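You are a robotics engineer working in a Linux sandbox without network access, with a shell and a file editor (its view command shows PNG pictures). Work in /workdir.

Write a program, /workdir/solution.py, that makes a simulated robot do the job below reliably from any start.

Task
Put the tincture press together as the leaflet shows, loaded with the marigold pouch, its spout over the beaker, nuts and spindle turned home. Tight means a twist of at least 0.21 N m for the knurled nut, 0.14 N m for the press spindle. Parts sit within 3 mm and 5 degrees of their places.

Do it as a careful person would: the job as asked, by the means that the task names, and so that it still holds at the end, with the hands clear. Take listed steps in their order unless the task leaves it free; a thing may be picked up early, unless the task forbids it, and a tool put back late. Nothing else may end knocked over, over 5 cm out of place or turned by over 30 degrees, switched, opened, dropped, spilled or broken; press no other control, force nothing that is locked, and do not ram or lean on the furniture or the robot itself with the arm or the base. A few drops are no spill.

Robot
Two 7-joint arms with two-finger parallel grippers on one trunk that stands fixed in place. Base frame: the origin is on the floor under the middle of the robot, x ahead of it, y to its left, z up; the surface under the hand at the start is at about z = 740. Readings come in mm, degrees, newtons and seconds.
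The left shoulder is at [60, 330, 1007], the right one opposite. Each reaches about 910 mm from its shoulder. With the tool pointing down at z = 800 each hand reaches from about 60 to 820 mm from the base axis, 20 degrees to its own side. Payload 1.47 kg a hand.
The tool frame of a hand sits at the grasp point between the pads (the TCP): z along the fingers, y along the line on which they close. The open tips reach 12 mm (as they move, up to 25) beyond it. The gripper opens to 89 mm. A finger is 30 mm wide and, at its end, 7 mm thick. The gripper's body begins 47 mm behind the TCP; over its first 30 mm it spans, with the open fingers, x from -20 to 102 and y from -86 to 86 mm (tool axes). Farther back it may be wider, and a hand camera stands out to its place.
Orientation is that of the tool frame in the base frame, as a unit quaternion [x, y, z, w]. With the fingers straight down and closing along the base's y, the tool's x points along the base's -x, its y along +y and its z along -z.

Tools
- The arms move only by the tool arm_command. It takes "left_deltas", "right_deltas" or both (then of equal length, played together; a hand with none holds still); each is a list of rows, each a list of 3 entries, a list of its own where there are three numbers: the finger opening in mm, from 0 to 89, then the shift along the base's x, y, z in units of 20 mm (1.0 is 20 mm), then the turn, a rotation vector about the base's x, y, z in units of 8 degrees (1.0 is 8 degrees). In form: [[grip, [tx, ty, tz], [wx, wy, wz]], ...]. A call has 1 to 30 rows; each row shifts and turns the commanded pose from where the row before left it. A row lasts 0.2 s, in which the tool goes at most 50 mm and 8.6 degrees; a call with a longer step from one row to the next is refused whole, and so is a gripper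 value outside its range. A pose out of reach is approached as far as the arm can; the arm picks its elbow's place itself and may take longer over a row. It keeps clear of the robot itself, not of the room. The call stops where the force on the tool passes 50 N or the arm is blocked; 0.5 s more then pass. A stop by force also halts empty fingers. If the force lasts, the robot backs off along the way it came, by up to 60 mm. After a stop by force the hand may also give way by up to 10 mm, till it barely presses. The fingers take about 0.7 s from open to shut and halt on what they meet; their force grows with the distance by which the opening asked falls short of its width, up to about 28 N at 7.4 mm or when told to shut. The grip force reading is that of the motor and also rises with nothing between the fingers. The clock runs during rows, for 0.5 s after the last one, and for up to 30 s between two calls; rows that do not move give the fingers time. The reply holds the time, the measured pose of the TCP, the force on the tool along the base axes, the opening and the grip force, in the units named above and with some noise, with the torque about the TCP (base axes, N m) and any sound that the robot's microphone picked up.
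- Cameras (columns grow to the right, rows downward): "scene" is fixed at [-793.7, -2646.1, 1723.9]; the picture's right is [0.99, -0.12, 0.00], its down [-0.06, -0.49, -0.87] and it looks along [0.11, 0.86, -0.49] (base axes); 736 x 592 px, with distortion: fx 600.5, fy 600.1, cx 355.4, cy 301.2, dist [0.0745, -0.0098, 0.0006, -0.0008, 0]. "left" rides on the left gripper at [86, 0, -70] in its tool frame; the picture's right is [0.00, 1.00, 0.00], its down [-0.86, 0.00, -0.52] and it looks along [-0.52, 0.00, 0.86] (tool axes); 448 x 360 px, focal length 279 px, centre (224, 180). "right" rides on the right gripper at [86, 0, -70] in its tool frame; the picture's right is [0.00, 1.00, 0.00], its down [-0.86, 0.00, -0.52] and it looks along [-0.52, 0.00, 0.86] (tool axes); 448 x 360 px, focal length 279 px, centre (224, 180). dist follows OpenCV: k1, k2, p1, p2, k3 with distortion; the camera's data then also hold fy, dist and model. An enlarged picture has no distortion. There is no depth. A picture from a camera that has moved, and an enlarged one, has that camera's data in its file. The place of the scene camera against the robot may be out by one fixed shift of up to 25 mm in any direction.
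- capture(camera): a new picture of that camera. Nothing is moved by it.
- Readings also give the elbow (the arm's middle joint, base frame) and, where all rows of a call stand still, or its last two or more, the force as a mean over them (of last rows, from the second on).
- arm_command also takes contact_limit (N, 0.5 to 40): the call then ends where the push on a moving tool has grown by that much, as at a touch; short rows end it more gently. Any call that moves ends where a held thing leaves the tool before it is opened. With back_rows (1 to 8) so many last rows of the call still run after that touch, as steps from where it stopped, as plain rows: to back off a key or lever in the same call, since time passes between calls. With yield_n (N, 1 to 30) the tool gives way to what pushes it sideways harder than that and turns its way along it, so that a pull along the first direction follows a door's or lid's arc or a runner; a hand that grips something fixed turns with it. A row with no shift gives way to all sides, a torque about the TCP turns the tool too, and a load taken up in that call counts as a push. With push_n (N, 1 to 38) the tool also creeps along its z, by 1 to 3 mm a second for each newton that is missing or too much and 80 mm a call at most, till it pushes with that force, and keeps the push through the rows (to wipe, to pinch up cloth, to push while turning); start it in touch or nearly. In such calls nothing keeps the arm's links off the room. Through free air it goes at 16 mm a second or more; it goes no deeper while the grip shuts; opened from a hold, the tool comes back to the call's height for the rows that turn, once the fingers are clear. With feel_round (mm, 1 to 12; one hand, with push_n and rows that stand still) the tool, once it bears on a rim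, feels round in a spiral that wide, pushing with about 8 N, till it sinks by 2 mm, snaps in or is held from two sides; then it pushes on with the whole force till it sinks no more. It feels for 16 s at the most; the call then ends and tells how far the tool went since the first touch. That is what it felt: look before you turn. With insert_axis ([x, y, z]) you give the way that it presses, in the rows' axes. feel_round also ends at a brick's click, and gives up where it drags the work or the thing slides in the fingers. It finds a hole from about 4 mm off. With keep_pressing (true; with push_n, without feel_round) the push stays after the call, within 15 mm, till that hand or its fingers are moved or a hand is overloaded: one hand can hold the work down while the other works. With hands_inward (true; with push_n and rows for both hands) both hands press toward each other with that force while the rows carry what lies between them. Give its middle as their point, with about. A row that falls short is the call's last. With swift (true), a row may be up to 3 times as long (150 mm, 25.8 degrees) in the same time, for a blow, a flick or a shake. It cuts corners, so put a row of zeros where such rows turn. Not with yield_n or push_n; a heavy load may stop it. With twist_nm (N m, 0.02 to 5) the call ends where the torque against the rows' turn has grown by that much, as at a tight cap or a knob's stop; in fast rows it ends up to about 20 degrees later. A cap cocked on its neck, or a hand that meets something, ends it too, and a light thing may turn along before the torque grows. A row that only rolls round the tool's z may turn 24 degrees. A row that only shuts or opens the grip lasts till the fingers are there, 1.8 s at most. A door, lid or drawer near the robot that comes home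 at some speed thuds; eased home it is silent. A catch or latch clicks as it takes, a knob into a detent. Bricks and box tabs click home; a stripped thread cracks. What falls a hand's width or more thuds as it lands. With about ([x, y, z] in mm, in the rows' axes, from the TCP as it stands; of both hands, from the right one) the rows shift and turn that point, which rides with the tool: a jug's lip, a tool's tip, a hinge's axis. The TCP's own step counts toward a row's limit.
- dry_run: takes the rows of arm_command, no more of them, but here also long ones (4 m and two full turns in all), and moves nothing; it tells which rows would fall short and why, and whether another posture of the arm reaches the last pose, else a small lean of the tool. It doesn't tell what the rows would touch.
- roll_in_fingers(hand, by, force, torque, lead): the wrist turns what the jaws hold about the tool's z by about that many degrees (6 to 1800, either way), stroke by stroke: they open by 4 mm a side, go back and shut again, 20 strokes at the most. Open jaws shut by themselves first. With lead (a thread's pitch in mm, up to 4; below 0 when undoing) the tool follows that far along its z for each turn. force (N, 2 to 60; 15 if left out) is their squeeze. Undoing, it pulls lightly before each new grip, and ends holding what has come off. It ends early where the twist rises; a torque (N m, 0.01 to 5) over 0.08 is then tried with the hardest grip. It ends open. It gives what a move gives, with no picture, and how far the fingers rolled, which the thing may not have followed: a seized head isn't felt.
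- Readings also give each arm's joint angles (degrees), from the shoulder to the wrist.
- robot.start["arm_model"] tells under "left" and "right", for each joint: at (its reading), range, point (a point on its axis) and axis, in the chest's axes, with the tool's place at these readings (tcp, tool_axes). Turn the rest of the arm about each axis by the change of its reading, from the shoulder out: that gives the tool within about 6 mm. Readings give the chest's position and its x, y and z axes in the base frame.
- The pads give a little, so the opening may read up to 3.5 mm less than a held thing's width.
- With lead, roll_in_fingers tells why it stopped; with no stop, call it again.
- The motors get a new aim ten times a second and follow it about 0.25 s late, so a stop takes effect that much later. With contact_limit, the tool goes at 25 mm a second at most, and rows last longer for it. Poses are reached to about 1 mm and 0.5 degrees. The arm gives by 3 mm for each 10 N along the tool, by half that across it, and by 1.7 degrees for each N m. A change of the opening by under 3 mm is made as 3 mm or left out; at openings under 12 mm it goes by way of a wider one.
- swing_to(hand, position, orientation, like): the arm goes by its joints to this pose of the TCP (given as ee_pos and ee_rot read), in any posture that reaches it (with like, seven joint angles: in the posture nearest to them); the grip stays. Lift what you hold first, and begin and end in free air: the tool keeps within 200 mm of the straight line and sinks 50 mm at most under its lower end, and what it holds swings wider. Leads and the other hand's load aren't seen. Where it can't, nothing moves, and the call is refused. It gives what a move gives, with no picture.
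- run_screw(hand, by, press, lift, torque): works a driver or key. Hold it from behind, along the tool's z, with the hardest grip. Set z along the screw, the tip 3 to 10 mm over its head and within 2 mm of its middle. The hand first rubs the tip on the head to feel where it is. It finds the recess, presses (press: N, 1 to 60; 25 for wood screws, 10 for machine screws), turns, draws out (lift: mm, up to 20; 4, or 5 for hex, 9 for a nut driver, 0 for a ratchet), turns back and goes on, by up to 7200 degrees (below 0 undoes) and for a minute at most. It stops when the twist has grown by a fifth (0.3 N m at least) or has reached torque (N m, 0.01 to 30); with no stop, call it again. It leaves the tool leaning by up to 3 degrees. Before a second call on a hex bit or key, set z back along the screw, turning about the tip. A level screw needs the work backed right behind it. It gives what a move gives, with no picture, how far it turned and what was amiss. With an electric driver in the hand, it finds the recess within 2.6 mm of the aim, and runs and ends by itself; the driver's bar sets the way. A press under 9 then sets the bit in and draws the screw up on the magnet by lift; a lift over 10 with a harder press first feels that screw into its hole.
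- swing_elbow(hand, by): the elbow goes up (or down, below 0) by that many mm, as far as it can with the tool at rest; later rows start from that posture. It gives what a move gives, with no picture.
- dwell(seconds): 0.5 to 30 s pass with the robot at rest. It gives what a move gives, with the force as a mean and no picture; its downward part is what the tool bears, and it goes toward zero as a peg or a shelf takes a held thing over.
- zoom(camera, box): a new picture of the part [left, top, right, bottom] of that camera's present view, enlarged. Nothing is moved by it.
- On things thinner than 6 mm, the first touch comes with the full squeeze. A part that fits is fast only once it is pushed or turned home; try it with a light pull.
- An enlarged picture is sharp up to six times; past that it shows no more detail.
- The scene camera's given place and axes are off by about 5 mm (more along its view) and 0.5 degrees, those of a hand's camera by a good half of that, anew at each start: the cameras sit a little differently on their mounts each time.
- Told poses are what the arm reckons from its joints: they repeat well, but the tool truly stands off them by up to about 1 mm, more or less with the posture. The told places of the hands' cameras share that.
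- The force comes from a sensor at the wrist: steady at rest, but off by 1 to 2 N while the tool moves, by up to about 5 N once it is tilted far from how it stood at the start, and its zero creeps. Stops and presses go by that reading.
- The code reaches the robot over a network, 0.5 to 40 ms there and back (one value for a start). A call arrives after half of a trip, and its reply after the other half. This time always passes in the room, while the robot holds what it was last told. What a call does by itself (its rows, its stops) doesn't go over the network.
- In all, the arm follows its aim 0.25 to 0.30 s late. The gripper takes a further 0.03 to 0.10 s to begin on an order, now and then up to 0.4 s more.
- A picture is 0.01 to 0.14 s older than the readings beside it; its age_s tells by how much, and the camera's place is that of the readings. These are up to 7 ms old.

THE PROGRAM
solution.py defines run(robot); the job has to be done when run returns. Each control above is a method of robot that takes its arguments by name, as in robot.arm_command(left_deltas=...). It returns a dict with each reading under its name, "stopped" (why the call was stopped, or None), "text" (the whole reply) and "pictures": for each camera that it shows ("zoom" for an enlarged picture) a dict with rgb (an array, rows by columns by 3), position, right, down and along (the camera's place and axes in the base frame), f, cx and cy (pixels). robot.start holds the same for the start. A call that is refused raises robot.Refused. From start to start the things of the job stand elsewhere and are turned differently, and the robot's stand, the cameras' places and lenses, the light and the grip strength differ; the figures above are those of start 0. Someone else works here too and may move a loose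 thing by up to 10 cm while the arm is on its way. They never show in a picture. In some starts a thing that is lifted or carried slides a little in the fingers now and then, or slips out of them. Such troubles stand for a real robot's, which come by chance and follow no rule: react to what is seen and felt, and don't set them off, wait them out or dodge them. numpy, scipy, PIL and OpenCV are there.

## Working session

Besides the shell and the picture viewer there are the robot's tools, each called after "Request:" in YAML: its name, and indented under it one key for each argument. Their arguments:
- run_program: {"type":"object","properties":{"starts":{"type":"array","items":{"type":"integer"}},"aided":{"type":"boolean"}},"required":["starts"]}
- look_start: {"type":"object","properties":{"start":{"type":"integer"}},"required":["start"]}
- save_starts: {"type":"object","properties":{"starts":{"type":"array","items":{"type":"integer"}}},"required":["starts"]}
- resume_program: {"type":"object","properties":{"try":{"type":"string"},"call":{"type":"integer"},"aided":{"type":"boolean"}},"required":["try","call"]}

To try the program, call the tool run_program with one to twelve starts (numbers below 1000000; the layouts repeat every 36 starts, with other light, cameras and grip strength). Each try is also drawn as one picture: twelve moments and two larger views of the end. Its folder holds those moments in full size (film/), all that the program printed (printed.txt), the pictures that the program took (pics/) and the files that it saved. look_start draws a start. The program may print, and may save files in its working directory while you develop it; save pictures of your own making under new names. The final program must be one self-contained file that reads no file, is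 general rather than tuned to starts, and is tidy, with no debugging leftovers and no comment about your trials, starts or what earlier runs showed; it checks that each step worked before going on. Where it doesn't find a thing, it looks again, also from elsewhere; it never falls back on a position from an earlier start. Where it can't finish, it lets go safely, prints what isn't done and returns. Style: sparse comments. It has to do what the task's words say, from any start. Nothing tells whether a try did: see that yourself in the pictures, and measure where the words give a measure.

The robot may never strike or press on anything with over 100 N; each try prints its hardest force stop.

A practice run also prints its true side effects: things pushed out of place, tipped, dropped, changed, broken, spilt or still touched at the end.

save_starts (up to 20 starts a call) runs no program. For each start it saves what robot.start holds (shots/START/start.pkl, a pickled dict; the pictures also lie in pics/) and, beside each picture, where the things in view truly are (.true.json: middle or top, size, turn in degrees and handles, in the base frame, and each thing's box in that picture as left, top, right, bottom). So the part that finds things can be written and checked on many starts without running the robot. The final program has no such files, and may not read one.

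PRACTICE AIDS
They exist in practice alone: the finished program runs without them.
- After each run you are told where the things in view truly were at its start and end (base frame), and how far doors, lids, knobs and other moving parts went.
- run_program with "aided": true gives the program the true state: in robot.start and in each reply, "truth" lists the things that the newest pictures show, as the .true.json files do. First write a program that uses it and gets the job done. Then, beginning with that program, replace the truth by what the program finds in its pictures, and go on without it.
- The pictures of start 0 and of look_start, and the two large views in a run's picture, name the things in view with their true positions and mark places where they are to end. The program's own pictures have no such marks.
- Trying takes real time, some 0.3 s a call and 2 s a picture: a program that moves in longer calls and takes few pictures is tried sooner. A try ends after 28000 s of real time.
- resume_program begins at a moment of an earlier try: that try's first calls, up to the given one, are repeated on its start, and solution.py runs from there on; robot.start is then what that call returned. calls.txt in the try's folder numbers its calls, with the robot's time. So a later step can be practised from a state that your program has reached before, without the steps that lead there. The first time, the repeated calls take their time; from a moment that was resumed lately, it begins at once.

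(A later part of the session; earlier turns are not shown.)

```bash
cd /workdir && cat src/d_see.py
```

```text
# ---------------------------------------------------------------- pictures

def sample(image, pixels):
    flat = pixels.reshape(-1, 2).astype(np.float32)
    rows = np.resize(flat, (-(-len(flat) // 1000), 1000, 2))
    values = cv2.remap(image, rows, None, cv2.INTER_LINEAR, borderMode=cv2.BORDER_REPLICATE)
    return values.reshape(len(rows) * 1000, -1)[:len(flat)].reshape(*pixels.shape[:-1], -1)


def edge_field(tone, blur):
    """Cosine and sine of twice the direction across the edge at each pixel, fading where it is faint."""
    smooth = cv2.GaussianBlur(tone, (0, 0), blur)
    gx, gy = (cv2.Sobel(smooth, -1, *order, scale=1 / 8) for order in ((1, 0), (0, 1)))
    xx, yy, xy = (np.einsum("ijk,ijk->ij", a, b) for a, b in ((gx, gx), (gy, gy), (gx, gy)))
    field = cv2.GaussianBlur(np.dstack([xx - yy, 2 * xy, xx + yy]), (0, 0), blur)
    return field[..., :2] / (field[..., 2:] + 0.05 / (0.64 + blur ** 2))


def chroma(rgb):
    logs = np.log(rgb.astype(np.float32) + 4)
    return logs[..., ::2] - logs[..., 1:2]


class Picture:
    def __init__(self, data, arm):
        self.rgb, self.f = data["rgb"], data["f"]
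        self.centre = np.array([data["cx"], data["cy"]]) - 0.5
        self.arm, self.tool, self.fingers = arm, arm.tool, finger_shape(arm.gap)
        self.load, self.grasp = arm.load, arm.grasp
        self.fields = {}

    def tone(self):
        return cv2.GaussianBlur(np.sqrt(self.rgb.astype(np.float32) + 4), (0, 0), 0.8)

    @property
    def camera(self):
        return self.tool @ self.arm.camera @ self.arm.mount

    @property
    def eye(self):
        return self.camera[:3, 3]

    def project(self, points):
        local = (points - self.eye) @ self.camera[:3, :3]
        return self.centre + self.f * local[..., :2] / np.maximum(local[..., 2:], 1.0)

    def lift(self, pixels, z):
        """The points at height z that these pixels show."""
        flat = (np.asarray(pixels, float) - self.centre) / self.f
        rays = np.concatenate([flat, np.ones_like(flat[..., :1])], -1) @ self.camera[:3, :3].T
        return self.eye + rays * ((z - self.eye[2]) / np.minimum(rays[..., 2:], -0.05))

    def scale(self, point):
        """Pixels to the mm at this point."""
        return self.f / max((point - self.eye) @ self.camera[:3, 2], 20.0)

    def inside(self, pixels):
        return ((pixels > 4) & (pixels < np.array(self.rgb.shape[1::-1]) - 5)).all(-1)

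    def shows(self, points, parts=()):
        """Which of the points lie in view and behind neither the fingers, what they hold, nor one of the parts."""
        seen = self.inside(self.project(points))
        solids = [(self.fingers, self.tool, 0.8), *((part.shape, part.place, -0.4) for part in parts)]
        if self.load and self.load not in parts:
            solids.append((self.load.shape, self.tool @ self.grasp, 1.5))
        for shape, place, grow in solids:
            if seen.any():
                back = inverse(place)
                seen[seen] = ~shape.hides(apply(back, points[seen]), apply(back, self.eye), grow)
        return seen

    def edges_of(self, parts, others=()):
        points, tangents = [], []
        for part in parts:
            p, t = part.shape.edges(apply(inverse(part.place), self.eye), bool(self.scale(part.at) > 2.5))
            points.append(apply(part.place, p))
            tangents.append(t @ part.place[:3, :3].T)
        points, tangents = np.vstack(points), np.vstack(tangents)
        seen = self.shows(points, [*parts, *(other for other in others if other not in parts)])
        return points[seen], tangents[seen]

    def normals(self, points, tangents):
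        along = unit(self.project(points + 0.2 * tangents) - self.project(points))
        return np.stack([-along[..., 1], along[..., 0]], -1)

    def support(self, points, tangents, blur):
        """For each edge point, from -1 to 1, how well an edge of the picture runs within about blur mm of it."""
        blur = float(np.clip(np.round(blur * self.scale(points.reshape(-1, 3).mean(0))), 0.6, 12))
        if blur not in self.fields:
            self.fields[blur] = edge_field(self.tone, blur)
        field, (x, y) = sample(self.fields[blur], self.project(points)), np.moveaxis(self.normals(points, tangents), -1, 0)
        return field[..., 0] * (x * x - y * y) + field[..., 1] * 2 * x * y

    def find_edges(self, pixels, normals, reach):
        """The strongest edge within reach pixels along each normal: its offset and its strength."""
        step = max(0.5, reach / 16)
        offsets = span(reach + 2 * step, step)
        along = np.stack([normals[:, 1], -normals[:, 0]], 1)
        probes = pixels[:, None] + offsets[:, None] * normals[:, None]
        profile = sum(sample(self.tone, probes + k * along[:, None]) for k in (-1.5, 0, 1.5)) / 3
        slope = length(profile[:, 2:] - profile[:, :-2]) / (2 * step)
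        before, here, after = slope[:, :-2], slope[:, 1:-1], slope[:, 2:]
        peak = (here >= before) & (here > after)
        offsets = offsets[2:-2]
        best = np.argmax(peak * np.sqrt(here) * np.exp(-0.5 * (offsets / (0.7 * reach)) ** 2), 1)
        a, b, c = (v[np.arange(len(best)), best] for v in (before, here, after))
        shift = np.clip(0.5 * (a - c) / np.minimum(a - 2 * b + c, -1e-6), -0.5, 0.5)
        return offsets[best] + shift * step, np.where(peak.any(1), b, 0.0)


def adjust(model, spread, reaches):
    """Finds the small change that lays a model's edges on those of the pictures.

    model(change) gives a list of (picture, place, tangents), where place(change) gives the edge points; spread is
    how large each entry of the change is expected to be; reaches are the search widths in mm, one for each round.
    Returns the change and the share of the edge points that agree with it.
    """
    spread = np.array(spread, float)
    change = np.zeros(len(spread))
    free = np.flatnonzero(spread)
    agree = 0.0
    for reach in reaches:
        found = []
        for picture, place, tangents in model(change):
            if len(tangents) < 6:
                continue
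            points = place(change)
            pixels, normals = picture.project(points), picture.normals(points, tangents)
            scale = picture.scale(points.mean(0))
            width = max(reach * scale, 2.0)
            offset, strength = picture.find_edges(pixels, normals, width)
            moved = [picture.project(place(change + 0.02 * np.eye(len(change))[k])) - pixels for k in free]
            slope = np.stack([(m * normals).sum(1) for m in moved], 1) / 0.02 / scale
            clear = strength ** 2 / (strength ** 2 + 0.12 ** 2)
            found.append((offset / scale, slope, clear, clear / (1 + len(points) / 60), np.full(len(points), width / scale)))
        if not found:
            return change, 0.0
        miss, slope, clear, weight, size = (np.concatenate(column) for column in zip(*found))
        step = np.zeros(len(free))
        for narrowing in (0.8, 0.5, 0.35, 0.25):
            w = weight / (1 + ((miss - slope @ step) / (narrowing * size)) ** 2) ** 2 / (0.6 * size) ** 2
            normal = slope.T @ (slope * w[:, None]) + np.diag(spread[free] ** -2.0)
            step = np.linalg.solve(normal, slope.T @ (w * miss) - change[free] / spread[free] ** 2)
        change[free] += step
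        agree = float(np.mean((np.abs(miss - slope @ step) < 0.55 * size) & (clear > 0.3)))
    return change, agree


def refine(parts, pictures, others, spread, reaches=(2, 1.2, 0.7, 0.5), frame=None):
    """Moves the parts as one body, by shifts and turns in frame, till they fit the pictures; returns how well."""
    frame = pose(parts[0].at) if frame is None else frame
    starts = [inverse(frame) @ part.place for part in parts]

    def move(change):
        there = frame @ pose(change[:3], change[3:])
        for part, start in zip(parts, starts):
            part.place = there @ start
        return there

    def model(change):
        back = inverse(move(change))
        for picture in pictures:
            points, tangents = picture.edges_of(parts, others)
            yield picture, lambda c, home=apply(back, points): apply(frame @ pose(c[:3], c[3:]), home), tangents

    change, agree = adjust(model, spread, reaches)
    move(change)
    return agree


def rate(parts, pictures, others, motions, blur):
    """How well the pictures bear out the parts' edges after each of these motions."""
    total, count = np.zeros(len(motions)), 10
    for picture in pictures:
        points, tangents = picture.edges_of(parts, others)
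        if len(points):
            thin = 1 + len(points) * len(motions) // 150000
            turn = np.swapaxes(motions[:, :3, :3], 1, 2)
            total += thin * picture.support(apply(motions, points[::thin]), tangents[::thin] @ turn, blur).sum(1)
            count += len(points)
    return total / count


def search(parts, pictures, others, changes, blur, frame=None):
    """Moves the parts by the best of these changes (shifts and turns in frame), the smaller where two fit alike."""
    frame = pose(parts[0].at) if frame is None else frame
    motions = frame @ pose(changes[:, :3], changes[:, 3:]) @ inverse(frame)
    best = np.argmax(rate(parts, pictures, others, motions, blur) - 0.005 * length(changes))
    for part in parts:
        part.place = motions[best] @ part.place


def calibrate(arm, finger_views, press=(), press_views=()):
    """Corrects the camera's place on the hand from pictures of the fingers and, if given, of the press."""
    def remounted(picture, change):
        return picture.camera @ inverse(pose(change[..., :3], change[..., 3:6])) @ inverse(picture.camera)

    def fingers(picture):
        points, tangents = picture.fingers.edges(picture.eye)
        points, tangents = apply(picture.tool, points), tangents @ picture.tool[:3, :3].T
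        inside = picture.inside(picture.project(points))
        return points[inside], tangents[inside]

    def shifted(change):
        return press[0].place @ pose(change[6:9], change[9] * UP) @ inverse(press[0].place)

    def model(_):
        for picture in finger_views:
            points, tangents = fingers(picture)
            yield picture, lambda c, view=picture, p=points: apply(remounted(view, c), p), tangents
        for picture in press_views:
            points, tangents = picture.edges_of(press)
            yield picture, lambda c, view=picture, p=points: apply(remounted(view, c) @ shifted(c), p), tangents

    if not press:
        changes, rating = grid(span(7, 1), span(7, 1), span(12, 2), [0], [0], [0]), 0
        for picture in finger_views:
            points, tangents = fingers(picture)
            rating += picture.support(apply(remounted(picture, changes), points[::2]), tangents[::2], 0.4).sum(1)
        arm.mount = pose(changes[rating.argmax(), :3])
    spread = [2, 2, 3, 0.3, 0.3, 0.3] + [3, 3, 3, 1] * bool(press)
    change, agree = adjust(model, spread, (3, 2, 1.2, 0.8, 0.5, 0.4, 0.4)[0 if press else 2:])
    arm.mount = arm.mount @ pose(change[:3], change[3:6])
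    if press:
        motion = shifted(change)
        for part in press:
            part.place = motion @ part.place
    return agree


def flat_changes(reach, step, turns=(0,)):
    return grid(span(reach, step), span(reach, step), [0], [0], [0], turns)


# ---------------------------------------------------------------- finding the parts

CELL = 1.25
NEAR_CORNER, FAR_CORNER = np.array([140, -700]), np.array([1060, 720])


def plane(low, high, z, cell):
    xs, ys = (np.arange(a, b, cell) for a, b in zip(low, high))
    return grid(xs, ys, [z]).reshape(len(xs), len(ys), 3)


def ring_kernels(radius):
    half = int(radius / CELL) + 3
    down, across = np.mgrid[-half:half + 1, -half:half + 1] * CELL
    weight, angle = np.exp(-0.5 * ((np.hypot(down, across) - radius) / 0.8) ** 2), 2 * np.arctan2(down, across)
    return [(weight * wave(angle) / weight.sum()).astype(np.float32) for wave in (np.cos, np.sin)]


def tint_miss(kind, at, picture):
    """How far the colour at this place is from the kind's, in units of its scatter."""
    radius, z = kind.probe
    points = at + z * UP + radius * heading(np.arange(0, 360, 15))
    tint = np.median(chroma(sample(picture.rgb, picture.project(points))), 0) - picture.arm.table_tint
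    return length(tint - kind.tint[:2]) / kind.tint[2]


def ring_centres(kind, picture, low, high):
    """Places between low and high where the picture shows the kind's circles, with a score for each."""
    (rows, columns), floor = picture.rgb.shape[:2], TABLE + kind.stand
    corners = picture.lift(grid((0, columns), (0, rows)), floor + kind.rings[0][1])[:, :2]
    low, high = np.maximum(low - kind.rings[0][0], corners.min(0)), np.minimum(high + kind.rings[0][0], corners.max(0))
    if (high - low).min() < 2 * kind.rings[0][0]:
        return []
    response = 0
    for z, rings in itertools.groupby(kind.rings, key=lambda ring: ring[1]):
        points = plane(low, high, floor + z, CELL)
        pixels = picture.project(points)
        field = edge_field(sample(picture.tone, pixels), 0.6) * picture.inside(pixels)[..., None]
        kernels = [ring_kernels(radius) for radius, _ in rings]
        response += sum(cv2.filter2D(field[..., k], -1, pair[k], borderType=cv2.BORDER_CONSTANT)
                        for pair in kernels for k in (0, 1)) / len(kind.rings)
    peaks = np.argwhere((response == cv2.dilate(response, np.ones((13, 13), np.uint8))) & (response > 0.3))
    peaks = sorted(map(tuple, peaks), key=lambda peak: -response[peak])[:25]
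    places = [np.array([*points[peak][:2], floor]) for peak in peaks]
    return [(response[peak] - 0.04 * tint_miss(kind, at, picture) ** 2, at) for peak, at in zip(peaks, places)]


def crowds(kind, at, part):
    """Whether a part of this kind at that place would stand inside the other part."""
    solids = part.shape.prisms(part.place)
    solids[:, 6] = 0
    return gaps(np.array([[*at[:2], 0.0, 0.0]]), solids).min() < 0.7 * min(kind.radius, 50)


def rating(parts, pictures, others, blur=0.4):
    return rate(parts, pictures, others, np.eye(4)[None], blur)[0]


def locate(parts, pictures, others, reach=0, sag=0):
    """Fits parts, as one body, within reach (and sag in height) of where they were; returns their rating."""
    turning = bool(parts[0].kind.period)
    if reach:
        search(parts, pictures, others, flat_changes(reach, 1.5, span(6 * turning, 3)), 1.2)
    search(parts, pictures, others, flat_changes(2.4, 0.4), 0.3)
    refine(parts, pictures, others, (1, 1, sag, 0, 0, turning * (2 if reach else 0.5)), (1.2, 0.8, 0.5, 0.5))
    return rating(parts, pictures, others)


def locate_load(arm, pictures):
    """Measures how the load sits in the fingers, where it may have slid and swung; returns its rating."""
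    part, turning, fits = arm.load, bool(arm.load.kind.period), []
    pads, before = pose(apply(arm.tool, (0, 0, finger_reach(arm.gap) - 8))) @ spin(yaw_of(arm.tool)), arm.tool @ arm.grasp
    across = grid(span(2, 0.5), span(1, 0.5), [0], [0], [0], span(2.4 * turning, 0.8)), 0.3
    slid = grid(span(5, 0.5), [0], np.arange(-8, 2, 0.5), [0], [0], [0]), 0.3
    swung = grid(span(9, 1.5), [0], np.arange(-12, 5, 1.5), [0], span(16, 4), [0]), 1.2
    closer = grid(span(2.5, 0.5), [0], span(2.5, 0.5), [0], span(3, 1.5), [0]), 0.3
    for searches in ([across], [slid, across], [swung, closer, across]):
        part.place, loose = before, len(searches) > 1
        for changes, blur in searches:
            search([part], pictures, [], changes, blur, pads)
        refine([part], pictures, [], (1, 0.5, 0.5 + loose, 0.5, 0.7 + loose, turning), (1.2, 0.8, 0.5, 0.5), pads)
        moved = length(part.at - before[:3, 3]) + 2 * length(turn_between(before, part.place))
        fits.append((rating([part], pictures, []), 0.03 * loose + 0.006 * moved, part.place))
    score, _, part.place = max(fits, key=lambda fit: fit[0] - fit[1])
    log("load", part.kind.name, *(fit[0] for fit in fits), vec(inverse(pads) @ part.place @ inverse(before) @ pads), off(part)); keep(pictures[-1], "load", part)  # DEV
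    arm.grasp = inverse(arm.tool) @ part.place
    return score


def face(part, pictures, blur):
    """Turns a part to the yaw that its edges bear out best."""
    places = part.place @ spin(np.arange(0, part.kind.period or 1, 3))
    part.place = max(places, key=lambda place: rating([Part(part.kind, place)], pictures, [], blur))


def spot(kind, pictures, others, low, high):
    """Likely parts of this kind between the corners low and high, as pairs of a score and a part."""
    marks = [(*mark, picture) for picture in pictures for mark in ring_centres(kind, picture, low, high)]
    tried, found = [], []
    for _, at, picture in sorted(marks, key=lambda mark: -mark[0]):
        if len(tried) == 5 or any(length(at - old) < 8 for old in tried) or any(crowds(kind, at, other) for other in others):
            continue
        tried.append(at)
        part = Part(kind, pose(at))
        face(part, [picture], 1.5)
        top = at + kind.probe[1] * UP + kind.probe[0] * heading(np.arange(0, 360, 45))
        fits = []
        for view in pictures:
            if view.shows(top, others).mean() > 0.7:
                seen = Part(kind, part.place)
                refine([seen], [view], others, (3, 3, 0, 0, 0, 3 * bool(kind.period)), (4, 2, 1.2))
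                shift = inverse(part.place) @ seen.place
                fits.append((rating([seen], [view], others, 0.6), tint_miss(kind, seen.at, view), *shift[:3, 3], yaw_of(shift)))
        if fits:
            typical = np.median(fits, 0)
            part.place = part.place @ pose(typical[2:5], typical[5] * UP)
            found.append((typical[0] - 0.02 * np.min(fits, 0)[1] ** 2, part))
    return found


def take_stock(kinds, pictures, known, low=NEAR_CORNER, high=FAR_CORNER):
    """Parts of these kinds, the clearest first; what the pictures don't show is left out."""
    candidates = [candidate for kind in dict.fromkeys(kinds) for candidate in spot(kind, pictures, known, low, high)]
    wanted, found = list(kinds), []
    for score, part in sorted(candidates, key=lambda candidate: -candidate[0]):
        if score > 0.42 and part.kind in wanted and not any(crowds(part.kind, part.at, other) for other in found):
            log("spotted", part.kind.name, score, part.at, yaw_of(part.place))  # DEV
            wanted.remove(part.kind)
            found.append(part)
    return found


def table_tint(pictures):
    points = plane((480, -300), (700, 300), TABLE, 8).reshape(-1, 3)
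    return np.median(np.vstack([chroma(sample(view.rgb, view.project(points)))[view.shows(points)] for view in pictures]), 0)


def bare_table(cells, pictures):
    """Which cells belong to the stretch of smooth, table-coloured surface that the pictures show."""
    points, bare = cells.reshape(-1, 3), False
    for picture in pictures:
        pixels, smooth = picture.project(points), cv2.GaussianBlur(picture.rgb, (0, 0), 1.2)
        texture = cv2.morphologyEx(np.log(smooth + np.float32(4)), cv2.MORPH_GRADIENT, np.ones((9, 9), np.uint8))
        plain = length(chroma(sample(smooth, pixels)) - picture.arm.table_tint) < 0.17
        bare = bare | (picture.shows(points) & plain & (sample(texture, pixels).max(1) < 0.2))
    labels, _ = ndimage.label(ndimage.binary_opening(bare.reshape(cells.shape[:2]), np.ones((3, 3))))
    return labels == np.bincount(labels.ravel(), minlength=2)[1:].argmax() + 1
```

```bash
cd /workdir && cat src/e_arm.py src/f_plan.py src/g_bench.py
```

```text
# ---------------------------------------------------------------- the arms

REACH = 644  # from the shoulder to the wrist


class Arm:
    def __init__(self, robot, hand):
        self.robot, self.hand = robot, hand
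        self.side = 1 if hand == "left" else -1
        self.shoulder = np.add(robot.start["chest position"], robot.start["arm_model"][hand]["point"][1])
        self.mount, self.table_tint = np.eye(4), np.zeros(2)
        self.opening, self.load, self.width, self.grasp, self.source = 89.0, None, None, None, None
        self.rest = tool_pose((340, 410 * self.side, 1130), 0, 20)
        self.read(robot.start)
        self.aim, self.free_force, self.free_torque = self.tool, self.force, self.torque
        first = robot.start["pictures"][hand]
        axes = Rotation.from_matrix(np.stack([first[axis] for axis in ("right", "down", "along")], 1))
        self.camera = inverse(self.tool) @ pose(first["position"], axes.as_rotvec(degrees=True))
        self.focal, self.frame = first["f"], np.array(first["rgb"].shape[1::-1])

    def read(self, reply):
        self.tool = pose(reply[self.hand + "_ee_pos"], Rotation.from_quat(reply[self.hand + "_ee_rot"]).as_rotvec(degrees=True))
        self.force = np.array(reply.get(self.hand + "_mean force", reply[self.hand + "_contact_force"]))
        self.torque = np.array(reply[self.hand + "_wrist_torque"])
        self.gap, self.effort = reply[self.hand + "_finger_gap"], reply[self.hand + "_grasp_force"]
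        self.joints, self.stopped = reply[self.hand + "_joint angles"], reply["stopped"]
        if self.load:
            self.load.place = self.tool @ self.grasp

    def rows(self, poses):
        """The rows that lead through the poses, in the tenths of a mm that the arm counts in."""
        shifts = np.diff(np.round([T[:3, 3] for T in poses], 1), axis=0) / 20
        return [[self.opening, shift.tolist(), (turn_between(*pair) / 8).tolist()]
                for shift, pair in zip(shifts, itertools.pairwise(poses))]

    def play(self, poses, **options):
        """Commands these poses one after the other; False if the arm stopped on the way."""
        aims = [self.aim]
        for T in poses:
            last = aims[-1]
            shift, turn = (T - last)[:3, 3], turn_between(last, T)
            count = int(max(length(shift) / 48, length(turn) / 8.4)) + 1
            aims += [pose(k / count * shift) @ turned(last, k / count * turn, last[:3, 3]) for k in range(1, count + 1)]
        rows = self.rows(aims)
        for first in range(0, len(rows), 30):
            self.read(self.robot.arm_command(**{self.hand + "_deltas": rows[first:first + 30]}, **options))
            if self.stopped:
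                self.aim = self.tool
                if "row's line" in self.stopped:
                    way = unit((aims[-1] - aims[0])[:3, 3])
                    self.aim = pose(way * (way @ (self.tool - aims[0])[:3, 3])) @ aims[0]
                break
        else:
            self.aim = aims[-1]
        if self.load and not self.holds(self.width):
            part, self.load = self.load, None
            raise Lost(f"the {part.kind.name} slipped from the fingers")
        return not self.stopped

    def can_follow(self, poses):
        rows = self.rows([self.aim, *poses[::-1][::1 + len(poses) // 30][::-1]])
        reply = self.robot.dry_run(**{self.hand + "_deltas": rows})
        log("DRY", reply["text"]) if "fall short" in reply["text"] else None  # DEV
        return "fall short" not in reply["text"]

    def move(self, poses):
        """Goes through poses that should be free, and comes to rest."""
        arrived = self.play(poses + poses[-1:] * 3)
        miss, twist = (self.tool - self.aim)[:3, 3], turn_between(self.aim, self.tool)
        log("MISS", miss, twist) if length(miss) > 1.6 or length(twist) > 0.9 else None  # DEV
        # The tool moves in steps of 1 mm and 0.6 degrees; a miss of more than half a step means that the aim is off.
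        self.aim = pose(miss - np.clip(miss, -0.6, 0.6)) @ turned(self.aim, twist - np.clip(twist, -0.35, 0.35), self.aim[:3, 3])
        if not arrived or length(miss) > 5:
            raise Trouble(f"the {self.hand} arm was stopped on its way")

    def settle(self, T, point):
        """Goes to T, and then by whole steps till this point of the tool frame is as near its place as it can be."""
        self.move([T])
        for _ in range(3):
            miss = apply(T, point) - apply(self.tool, point)
            self.move([pose(np.round(miss)) @ self.tool])
            if np.abs(apply(T, point) - apply(self.tool, point))[:2].max() < 0.65:
                return

    def probe(self, rise, limit, gently=(0, 0)):
        """Goes up or down till it feels limit newtons, at a creep over so many mm at the start and the end; True at a touch."""
        steps, distance = [0.0], abs(rise)
        while steps[-1] < distance:
            creep = steps[-1] < gently[0] or steps[-1] >= distance - gently[1]
            steps.append(min(steps[-1] + 1, distance) if creep else min(steps[-1] + 4.5, distance - gently[1]))
        if distance < 0.5 or self.play([raised(self.aim, np.sign(rise) * step) for step in steps[1:]], contact_limit=limit):
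            return False
        if "as much as was asked" not in self.stopped:
            raise Trouble(f"the {self.hand} arm was stopped on its way")
        return True

    def grip(self, opening):
        self.opening = float(np.clip(opening, 0, 89))
        self.play([self.aim])

    def tare(self):
        self.free_force, self.free_torque = self.force, self.torque

    def holds(self, width):
        return abs(self.gap - width) < 2.6 and "left the tool" not in (self.stopped or "")

    def swing(self, T):
        """Goes to T by the joints, into the plain elbow-up posture."""
        like = [-20, -50, 8, 140, 10, 60, -10]
        orientation = Rotation.from_matrix(T[:3, :3]).as_quat().tolist()
        self.read(self.robot.swing_to(hand=self.hand, position=T[:3, 3].tolist(), orientation=orientation, like=like))
        self.aim = self.tool

    def coordinates(self, T):
        """Position, yaw, tilt and roll, with the yaw counted on from the arm's own bearing as the wrist does."""
        (yaw, tilt, roll), out = tool_angles(T), bearing(T[:3, 3] - self.shoulder)
        return np.array([*T[:3, 3], out + wrap(yaw - out), tilt, roll])

    def posture(self, tools):
        """For each pose the room left to the joints' limits (about in mm, below 0 out of reach), the wrist and the elbow."""
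        tcp, z = tools[:, :3, 3], tools[:, :3, 2]
        out = unit((tcp - 247 * z - self.shoulder) * (1, 1, 0))
        forearm = out
        for _ in range(4):
            bend = unit(forearm - z * (forearm * z).sum(1)[:, None])
            bend *= np.sign((bend * np.cross(np.cross(out, UP), z)).sum(1))[:, None]
            wrist = tcp - 247 * z - 76 * bend
            far = length(wrist - self.shoulder)
            line = (wrist - self.shoulder) / far[:, None]
            under = unit(line * line[:, 2:] - UP)
            corner = np.arccos(np.clip((far ** 2 + 351.2 ** 2 - 297.7 ** 2) / (2 * 351.2 * far), -1, 1))[:, None]
            forearm = np.cos(corner + 0.222) * line + np.sin(corner + 0.222) * under
        elbow = wrist - 351.2 * (np.cos(corner) * line + np.sin(corner) * under)
        pitch = np.degrees(np.arctan2((forearm * bend).sum(1), (forearm * z).sum(1)))
        roll = np.degrees(np.arccos(np.clip((bend * tools[:, :3, 0]).sum(1), -1, 1)))
        room = np.min([REACH - far, far - 205, 3 * (pitch - 16), 3 * (160 - roll)], 0)
        return room, wrist, elbow

    def within_reach(self, tools):
        """The poses, drawn in toward the shoulder where they are too far out."""
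        for _ in range(4):
            out = self.posture(tools)[1] - self.shoulder
            tools = pose(-unit(out * (1, 1, 0)) * np.maximum(length(out) - REACH + 5, 0)[:, None]) @ tools
        return tools

    def capture(self):
        return Picture(self.robot.capture(camera=self.hand)["pictures"][self.hand], self)

    def zoom(self, box):
        return Picture(self.robot.zoom(camera=self.hand, box=[float(v) for v in box])["pictures"]["zoom"], self)

    def close_up(self, points):
        """An enlarged picture that holds these points."""
        local = apply(inverse(self.tool @ self.camera @ self.mount), points)
        pixels = self.frame / 2 + self.focal * local[:, :2] / np.maximum(local[:, 2:], 20)
        low, high = np.clip([pixels.min(0), pixels.max(0)], 0, self.frame)
        size = self.frame * np.clip(((high - low + 10) / self.frame).max(), 1 / 6, 1)
        corner = np.clip((low + high - size) / 2, 0, self.frame - size)
        return self.zoom([*corner, *(corner + size)]) if size[0] < self.frame[0] else self.capture()

    def overview(self):
        """The whole view at twice the size, pieced together from four enlarged quarters brought to one exposure."""
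        whole = self.capture()
        width, height = self.frame // 2
        corners = [(u, v) for v in (0, height) for u in (0, width)]
        quarters = [self.zoom([u, v, u + width, v + height]).rgb for u, v in corners]
        gains = [whole.rgb[v:v + height, u:u + width].mean() / rgb.mean() for (u, v), rgb in zip(corners, quarters)]
        quarters = [(rgb * gain / max(gains)).astype(np.uint8) for rgb, gain in zip(quarters, gains)]
        whole.rgb = np.vstack([np.hstack(quarters[:2]), np.hstack(quarters[2:])])
        whole.f, whole.centre = 2 * whole.f, 2 * whole.centre + 0.5
        return whole


# ---------------------------------------------------------------- room to move

def gaps(balls, prisms, give=0.0):
    """The distance from each ball (x, y, z, radius) to each upright prism, whose top is taken lower by give."""
    x, y, yaw, half_x, half_y, radius, bore, top = prisms.T.astype(np.float32)
    balls = balls.astype(np.float32)[..., None]
    dx, dy = balls[..., 0, :] - x, balls[..., 1, :] - y
    cos, sin = np.cos(np.radians(yaw)), np.sin(np.radians(yaw))
    across = np.hypot(np.maximum(abs(dx * cos + dy * sin) - half_x, 0), np.maximum(abs(dy * cos - dx * sin) - half_y, 0))
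    across = np.maximum(np.maximum(across - radius, bore - across), 0)
    return np.hypot(across, np.maximum(balls[..., 2, :] - top + give, 0)) - balls[..., 3, :]


def as_balls(points):
    return np.column_stack([points, np.zeros(len(points))])


def block(x0, x1, y0, y1, top):
    return [(x0 + x1) / 2, (y0 + y1) / 2, 0, abs(x1 - x0) / 2, abs(y1 - y0) / 2, 0, 0, top]


def clearance(arm, tools, balls, prisms, give=0.0):
    """For each pose and each prism near by, the least distance from the balls that the tool carries and from the forearm."""
    _, wrist, elbow = arm.posture(tools)
    links = wrist[:, None] + np.array([0, 0.25, 0.5])[:, None] * (elbow - wrist)[:, None]
    centres = np.concatenate([apply(tools, balls[:, :3]), links], 1)
    radii = np.broadcast_to(np.append(balls[:, 3], [60, 55, 55])[:, None], (*centres.shape[:2], 1))
    balls = np.concatenate([centres, radii], -1)
    near = gaps(balls[:, ::5].reshape(-1, 4), prisms).min(0) < 120
    near[0] = True
    return np.vstack([gaps(batch, prisms[near], give).min(1) for batch in np.array_split(balls, 1 + len(tools) // 40)])


def route(arm, goal, prisms):
    """Poses that lead up, across and down to the goal, as low as the prisms allow."""
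    balls = gripper_balls(max(arm.gap, arm.opening))
    if arm.load:
        balls = np.vstack([balls, as_balls(apply(arm.grasp, arm.load.shape.underside()))])
    start, end = arm.coordinates(arm.aim), arm.coordinates(goal)
    for height in np.arange(min(start[2], end[2]), 1220, 20):
        corners = np.array([start, start, end, end])
        corners[1:3, 2] = np.maximum(corners[1:3, 2], height)
        legs = [np.linspace(a, b, 1 + int(np.ceil(max(length((b - a)[:3]) / 44, length((b - a)[3:]) / 7.8))))
                for a, b in itertools.pairwise(corners)]
        path, across = np.vstack(legs), np.repeat([False, True, False], [len(leg) for leg in legs])
        tools = arm.within_reach(tool_pose(path[:, :3], *path[:, 3:].T))
        drawn_in = length(tools[:, :3, 3] - path[:, :3]) > 3
        free = clearance(arm, tools, balls, prisms).min(1)
        aloft = apply(tools[across], balls[:, :3])[..., 2].min() > TABLE + (80 if arm.load else 135)
        if aloft and free[across].min() > 18 and (free[drawn_in] > 8).all() and arm.posture(tools)[0].min() > -3:
            return list(tools[np.append(length(np.diff(path, axis=0)) > 0.01, True)])
    raise Trouble(f"the {arm.hand} arm has no free way")


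# ---------------------------------------------------------------- choosing a hold

Grip = collections.namedtuple("Grip", "width holds costs")
PLAY = 16  # by which the fingers are wider than a part when they come down round it
TILTS = (-20, -10, 0, 5, 10, 15, 20, 25, 30, 36, 42)


def pinch(width, low, ways, tilts=TILTS, gain=4):
    """The poses of the tool, in a part's frame, that hold it about the axis of each way (a pose and its cost)."""
    holds, costs = [], []
    for tilt in tilts:
        # The pads' lower corner stays at the height low, and the axis crosses their end up to gain higher.
        inset = np.clip(gain / np.tan(np.radians(max(abs(tilt), 1))), gain + 1, 15) * (1 if tilt >= 0 else -1)
        hold = tool_pose((-inset, 0, low), 0, tilt) @ pose((15 * np.sign(inset), 0, -finger_reach(width)))
        holds += [way @ hold for way, _ in ways]
        costs += [cost + (tilt / 10) ** 2 * (2 if tilt < 0 else 1) for _, cost in ways]
    return Grip(width, np.array(holds), np.array(costs))


@functools.cache
def grips_of(kind):
    """The ways to grip a kind; only the first is sure enough to mount it."""
    if kind is PAN:
        ways = [(spin(angle) @ pose((48.6, 0, 0)) @ spin(turn), 0) for angle in (0, 25, 50, 130, 150, -150, -130, -50, -25) for turn in (90, -90)]
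        grip = pinch(kind.width, kind.low, ways, (-10, -5, 0, 5, 10, 15))
        return [grip._replace(costs=grip.costs + [abs(tool_angles(hold)[1]) for hold in grip.holds])]
    if kind is BAR:
        sides = [(pose((0, along, 0)) @ spin(90), abs(along) / 3) for along in (0, -25, 25)]
        return [pinch(kind.width, kind.low, sides), pinch(23.7, 17.3, [(spin(angle), 20) for angle in range(0, 180, 20)], gain=1.5)]
    return [pinch(kind.width, kind.low, [(np.eye(4), 0)])]


def likenesses(kind):
    """The turns that leave a part of this kind as it was."""
    return spin(np.arange(0, 360, kind.period or 10))


def strain(arm, tools, gap, prisms, rise):
    """What each of these poses costs for being near things or near the end of the reach, also when raised by rise."""
    flat = tools.reshape(-1, 4, 4)
    room = np.minimum(arm.posture(flat)[0], arm.posture(raised(flat, rise))[0])
    turn = wrap(yaw_of(flat) - bearing(flat[:, :3, 3] - arm.shoulder))
    able = (room > 6) & (np.abs(turn) < 150) & (arm.side * flat[:, 1, 3] > -260)
    cost = np.full(len(flat), np.inf)
    if able.any():
        free = np.maximum(clearance(arm, flat[able], gripper_balls(gap), prisms, 4), 0.1)
        cramped = np.where(free.min(1) > 3.5, (300 / free ** 2).sum(1), np.inf)
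        cost[able] = cramped + 150 / (room[able] + 5) + (turn[able] / 80) ** 2
    return cost.reshape(tools.shape[:-2])


class Station:
    """A place where a part is taken or left, with the strain of each arm, hold and turn of the part there."""

    def __init__(self, arms, kind, grip, place, prisms, play=PLAY, rise=None):
        self.arms, self.grip, self.places = arms, grip, place @ likenesses(kind)
        tools = self.places @ grip.holds[:, None]
        self.costs = np.array([strain(arm, tools, grip.width + play, prisms, rise or kind.lift) for arm in arms])


Carry = collections.namedtuple("Carry", "cost arm width hold source target")


def best_carry(source, target):
    """The cheapest way to bring a part from one station to another."""
    total = source.costs.min(2) + target.costs.min(2) + source.grip.costs
    arm, hold = best = np.unravel_index(total.argmin(), total.shape)
    ends = [end.places[end.costs[best].argmin()] for end in (source, target)]
    return Carry(total[best], source.arms[arm], source.grip.width, source.grip.holds[hold], *ends)


def best_stroke(arms, part, prisms):
    """The arm, the starting pose and the clockwise sweep with which a threaded part is turned best."""
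    _, holds, costs = grips_of(part.kind)[0]
    tools = pose(part.at) @ spin(np.arange(360, 0, -10)) @ holds[:, None]
    first = worst = np.array([strain(arm, tools, part.kind.width + 10, prisms, 35) for arm in arms]) + costs[:, None]
    totals = []
    for steps in range(1, 22):
        worst = np.maximum(worst, np.roll(first, -steps, 2))
        totals.append(worst + 400 / steps)
    steps, arm, *start = np.unravel_index(np.argmin(totals), np.shape(totals))
    if np.isinf(np.min(totals)):
        raise Trouble(f"no arm can turn the {part.kind.name}")
    return arms[arm], tools[tuple(start)], 10 * (steps + 1)


# ---------------------------------------------------------------- the bench

class Bench:
    """What is known of the things on the table, and how the arms get about among them."""

    def __init__(self, robot):
        self.robot = robot
        self.arms = [Arm(robot, hand) for hand in ("left", "right")]
        self.press, self.loose = [], []
        self.fixtures = np.array([block(-100, 110, -280, 280, 1080)])
        self.free_table = np.zeros((0, 4))
        self.surveys = 0

    def parts(self, but=None):
        return [part for part in self.press + self.loose if part is not but]

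    def prisms(self, but=None):
        return np.vstack([self.fixtures, *(part.shape.prisms(part.place) for part in self.parts(but))])

    def missing(self):
        wanted = collections.Counter(step.kind for step in LEAFLET)
        wanted.subtract(part.kind for part in self.parts() + [arm.load for arm in self.arms if arm.load])
        return list(wanted.elements())

    def travel(self, arm, goal):
        path = route(arm, goal, self.prisms())
        if not arm.can_follow(path):
            arm.move(route(arm, tool_pose((*arm.aim[:2, 3], 1130), *tool_angles(arm.aim)), self.prisms()))
            arm.swing(arm.rest)
            path = route(arm, goal, self.prisms())
            if not arm.can_follow(path):
                raise Trouble(f"the {arm.hand} arm can't get there")
        arm.move(path)

    def park(self, arm):
        if length((arm.aim - arm.rest)[:3, 3]) > 5:
            self.travel(arm, arm.rest)
        if abs(arm.joints[2]) > 25:
            arm.swing(arm.rest)

    def go(self, arm, goal, afresh=False):
        """Brings one hand to the goal with the other out of the way; afresh, it first undoes a twisted posture."""
        for other in self.arms:
            if other is not arm or (afresh and abs(arm.joints[2]) > 25):
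                self.park(other)
        self.travel(arm, goal)

    def overviews(self):
        """Pictures of the whole table, from somewhat different places each time."""
        shift = 45 * heading(120 * self.surveys) * (self.surveys > 0)
        self.surveys += 1
        pictures = []
        for arm in self.arms:
            for x, y in ((410, 130), (690, 130), (690, 390), (410, 390)):
                self.go(arm, tool_pose(shift + (x, y * arm.side, 1130), 0, 31))
                pictures.append(arm.overview())
            arm.table_tint = table_tint(pictures[-4:])
        return pictures

    def finger_views(self, arm):
        views = []
        for gap, boxes in ((15, [(114, 183, 334, 360)]), (45, [(114, 183, 334, 360)]), (89, [(0, 206, 192, 360), (256, 206, 448, 360)])):
            arm.grip(gap)
            views += [arm.zoom(box) for box in boxes]
        return views

    def press_views(self, arm):
        """Close pictures of the base and its rods from above, with the hand turned two ways."""
        base, views = self.press[0], []
        out = bearing(base.at - arm.shoulder)
        for yaw in (out - 60, out + 60):
            self.go(arm, tool_pose(base.at + 380 * UP - 38 * heading(yaw) - 20 * heading(out), yaw, 31))
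            views.append(arm.close_up(apply(base.place, grid((-120, 56), (-104, 104), [14]))))
            views += [arm.close_up(apply(rod.place, grid((-12, 12), (-12, 12), (170, 212)))) for rod in self.press[1:]]
        return views

    def get_ready(self):
        """Calibrates the hand cameras, finds the press and its parts, and maps what else is in the way."""
        fingers = {}
        for arm in self.arms:
            arm.move([raised(arm.aim, max(0, 1100 - arm.aim[2, 3]))])
            arm.swing(arm.rest)
        for arm in self.arms:
            arm.move([tool_pose((410, 390 * arm.side, 1130), 0, 31)])
            fingers[arm] = self.finger_views(arm)
            calibrate(arm, fingers[arm])
        while not self.press:
            if self.surveys == 3:
                raise Trouble("the press base was not found")
            pictures = self.overviews()
            self.press = take_stock([BASE], pictures, [])
        self.press += [Part(ROD, self.press[0].place @ pose((*at, 0))) for at in RODS]
        for arm in self.arms[::-1]:
            views = self.press_views(arm)
            search(self.press, views, [], flat_changes(6, 1, span(3, 1)), 1.0)
            agree = calibrate(arm, fingers[arm], self.press, views)
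            log("calibrated", arm.hand, agree, vec(arm.mount), self.press[0].at, yaw_of(self.press[0].place))  # DEV
        self.survey(pictures)
        self.map_room(pictures)

    def survey(self, pictures):
        """Finds the loose parts anew; for those that these pictures don't show, it looks from elsewhere."""
        self.loose = []
        for again in range(3):
            if self.missing():
                pictures = self.overviews() if again else pictures
                self.loose += take_stock(self.missing(), pictures, self.parts())
                log("SURVEY missing", [kind.name for kind in self.missing()], "odd", odd_things()); [keep(p, "survey", self.parts()) for p in pictures]  # DEV

    def map_room(self, pictures):
        """Adds the rack, the things behind the press and the side walls to the fixtures, and notes where the table is."""
        racks = [part.kind.rack.prisms(pose(part.at)) for part in self.loose if part.kind.rack]
        self.fixtures = np.vstack([self.fixtures, *racks])
        cells = plane(NEAR_CORNER, FAR_CORNER, TABLE, 5)
        bare = bare_table(cells, pictures)
        room = 5 * ndimage.distance_transform_edt(ndimage.binary_fill_holes(bare))
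        self.free_table = np.dstack([cells, room])[::8, ::8].reshape(-1, 4)
        strange = ~bare & (cells[..., 0] > self.press[0].at[0] + 60)
        strange[strange] = gaps(as_balls(cells[strange]), self.prisms()).min(1) > 15
        strange = ndimage.binary_opening(strange, np.ones((5, 5)))
        fronts = ndimage.grey_opening(np.where(strange, cells[..., 0], FAR_CORNER[0]).min(0), 11)
        # A long straight front is the leaflet's, which leans back; anything else may rise sheer.
        runs = np.cumsum(np.abs(np.diff(fronts, prepend=0)) > 12)
        leans, blocks = np.bincount(runs)[runs] > 50, []
        for (_, leaning), columns in itertools.groupby(range(len(fronts)), lambda k: (fronts[k] // 15, leans[k])):
            columns = list(columns)
            front, ys = fronts[columns].min(), cells[0, columns, 1]
            steps = ((0, 50), (25, 120), (60, 200), (100, 290)) if leaning else ((0, 150), (60, 290))
            blocks += [block(front + back, front + 300, ys[0] - 5, ys[-1] + 5, TABLE + height) for back, height in steps]
        for side in (1, -1):
            y = side * max(540, *(side * part.at[1] + 160 for part in self.parts()))
            blocks.append(block(300, 1200, y, y + side * 100, 1000))
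        self.fixtures = np.vstack([self.fixtures, blocks])
```

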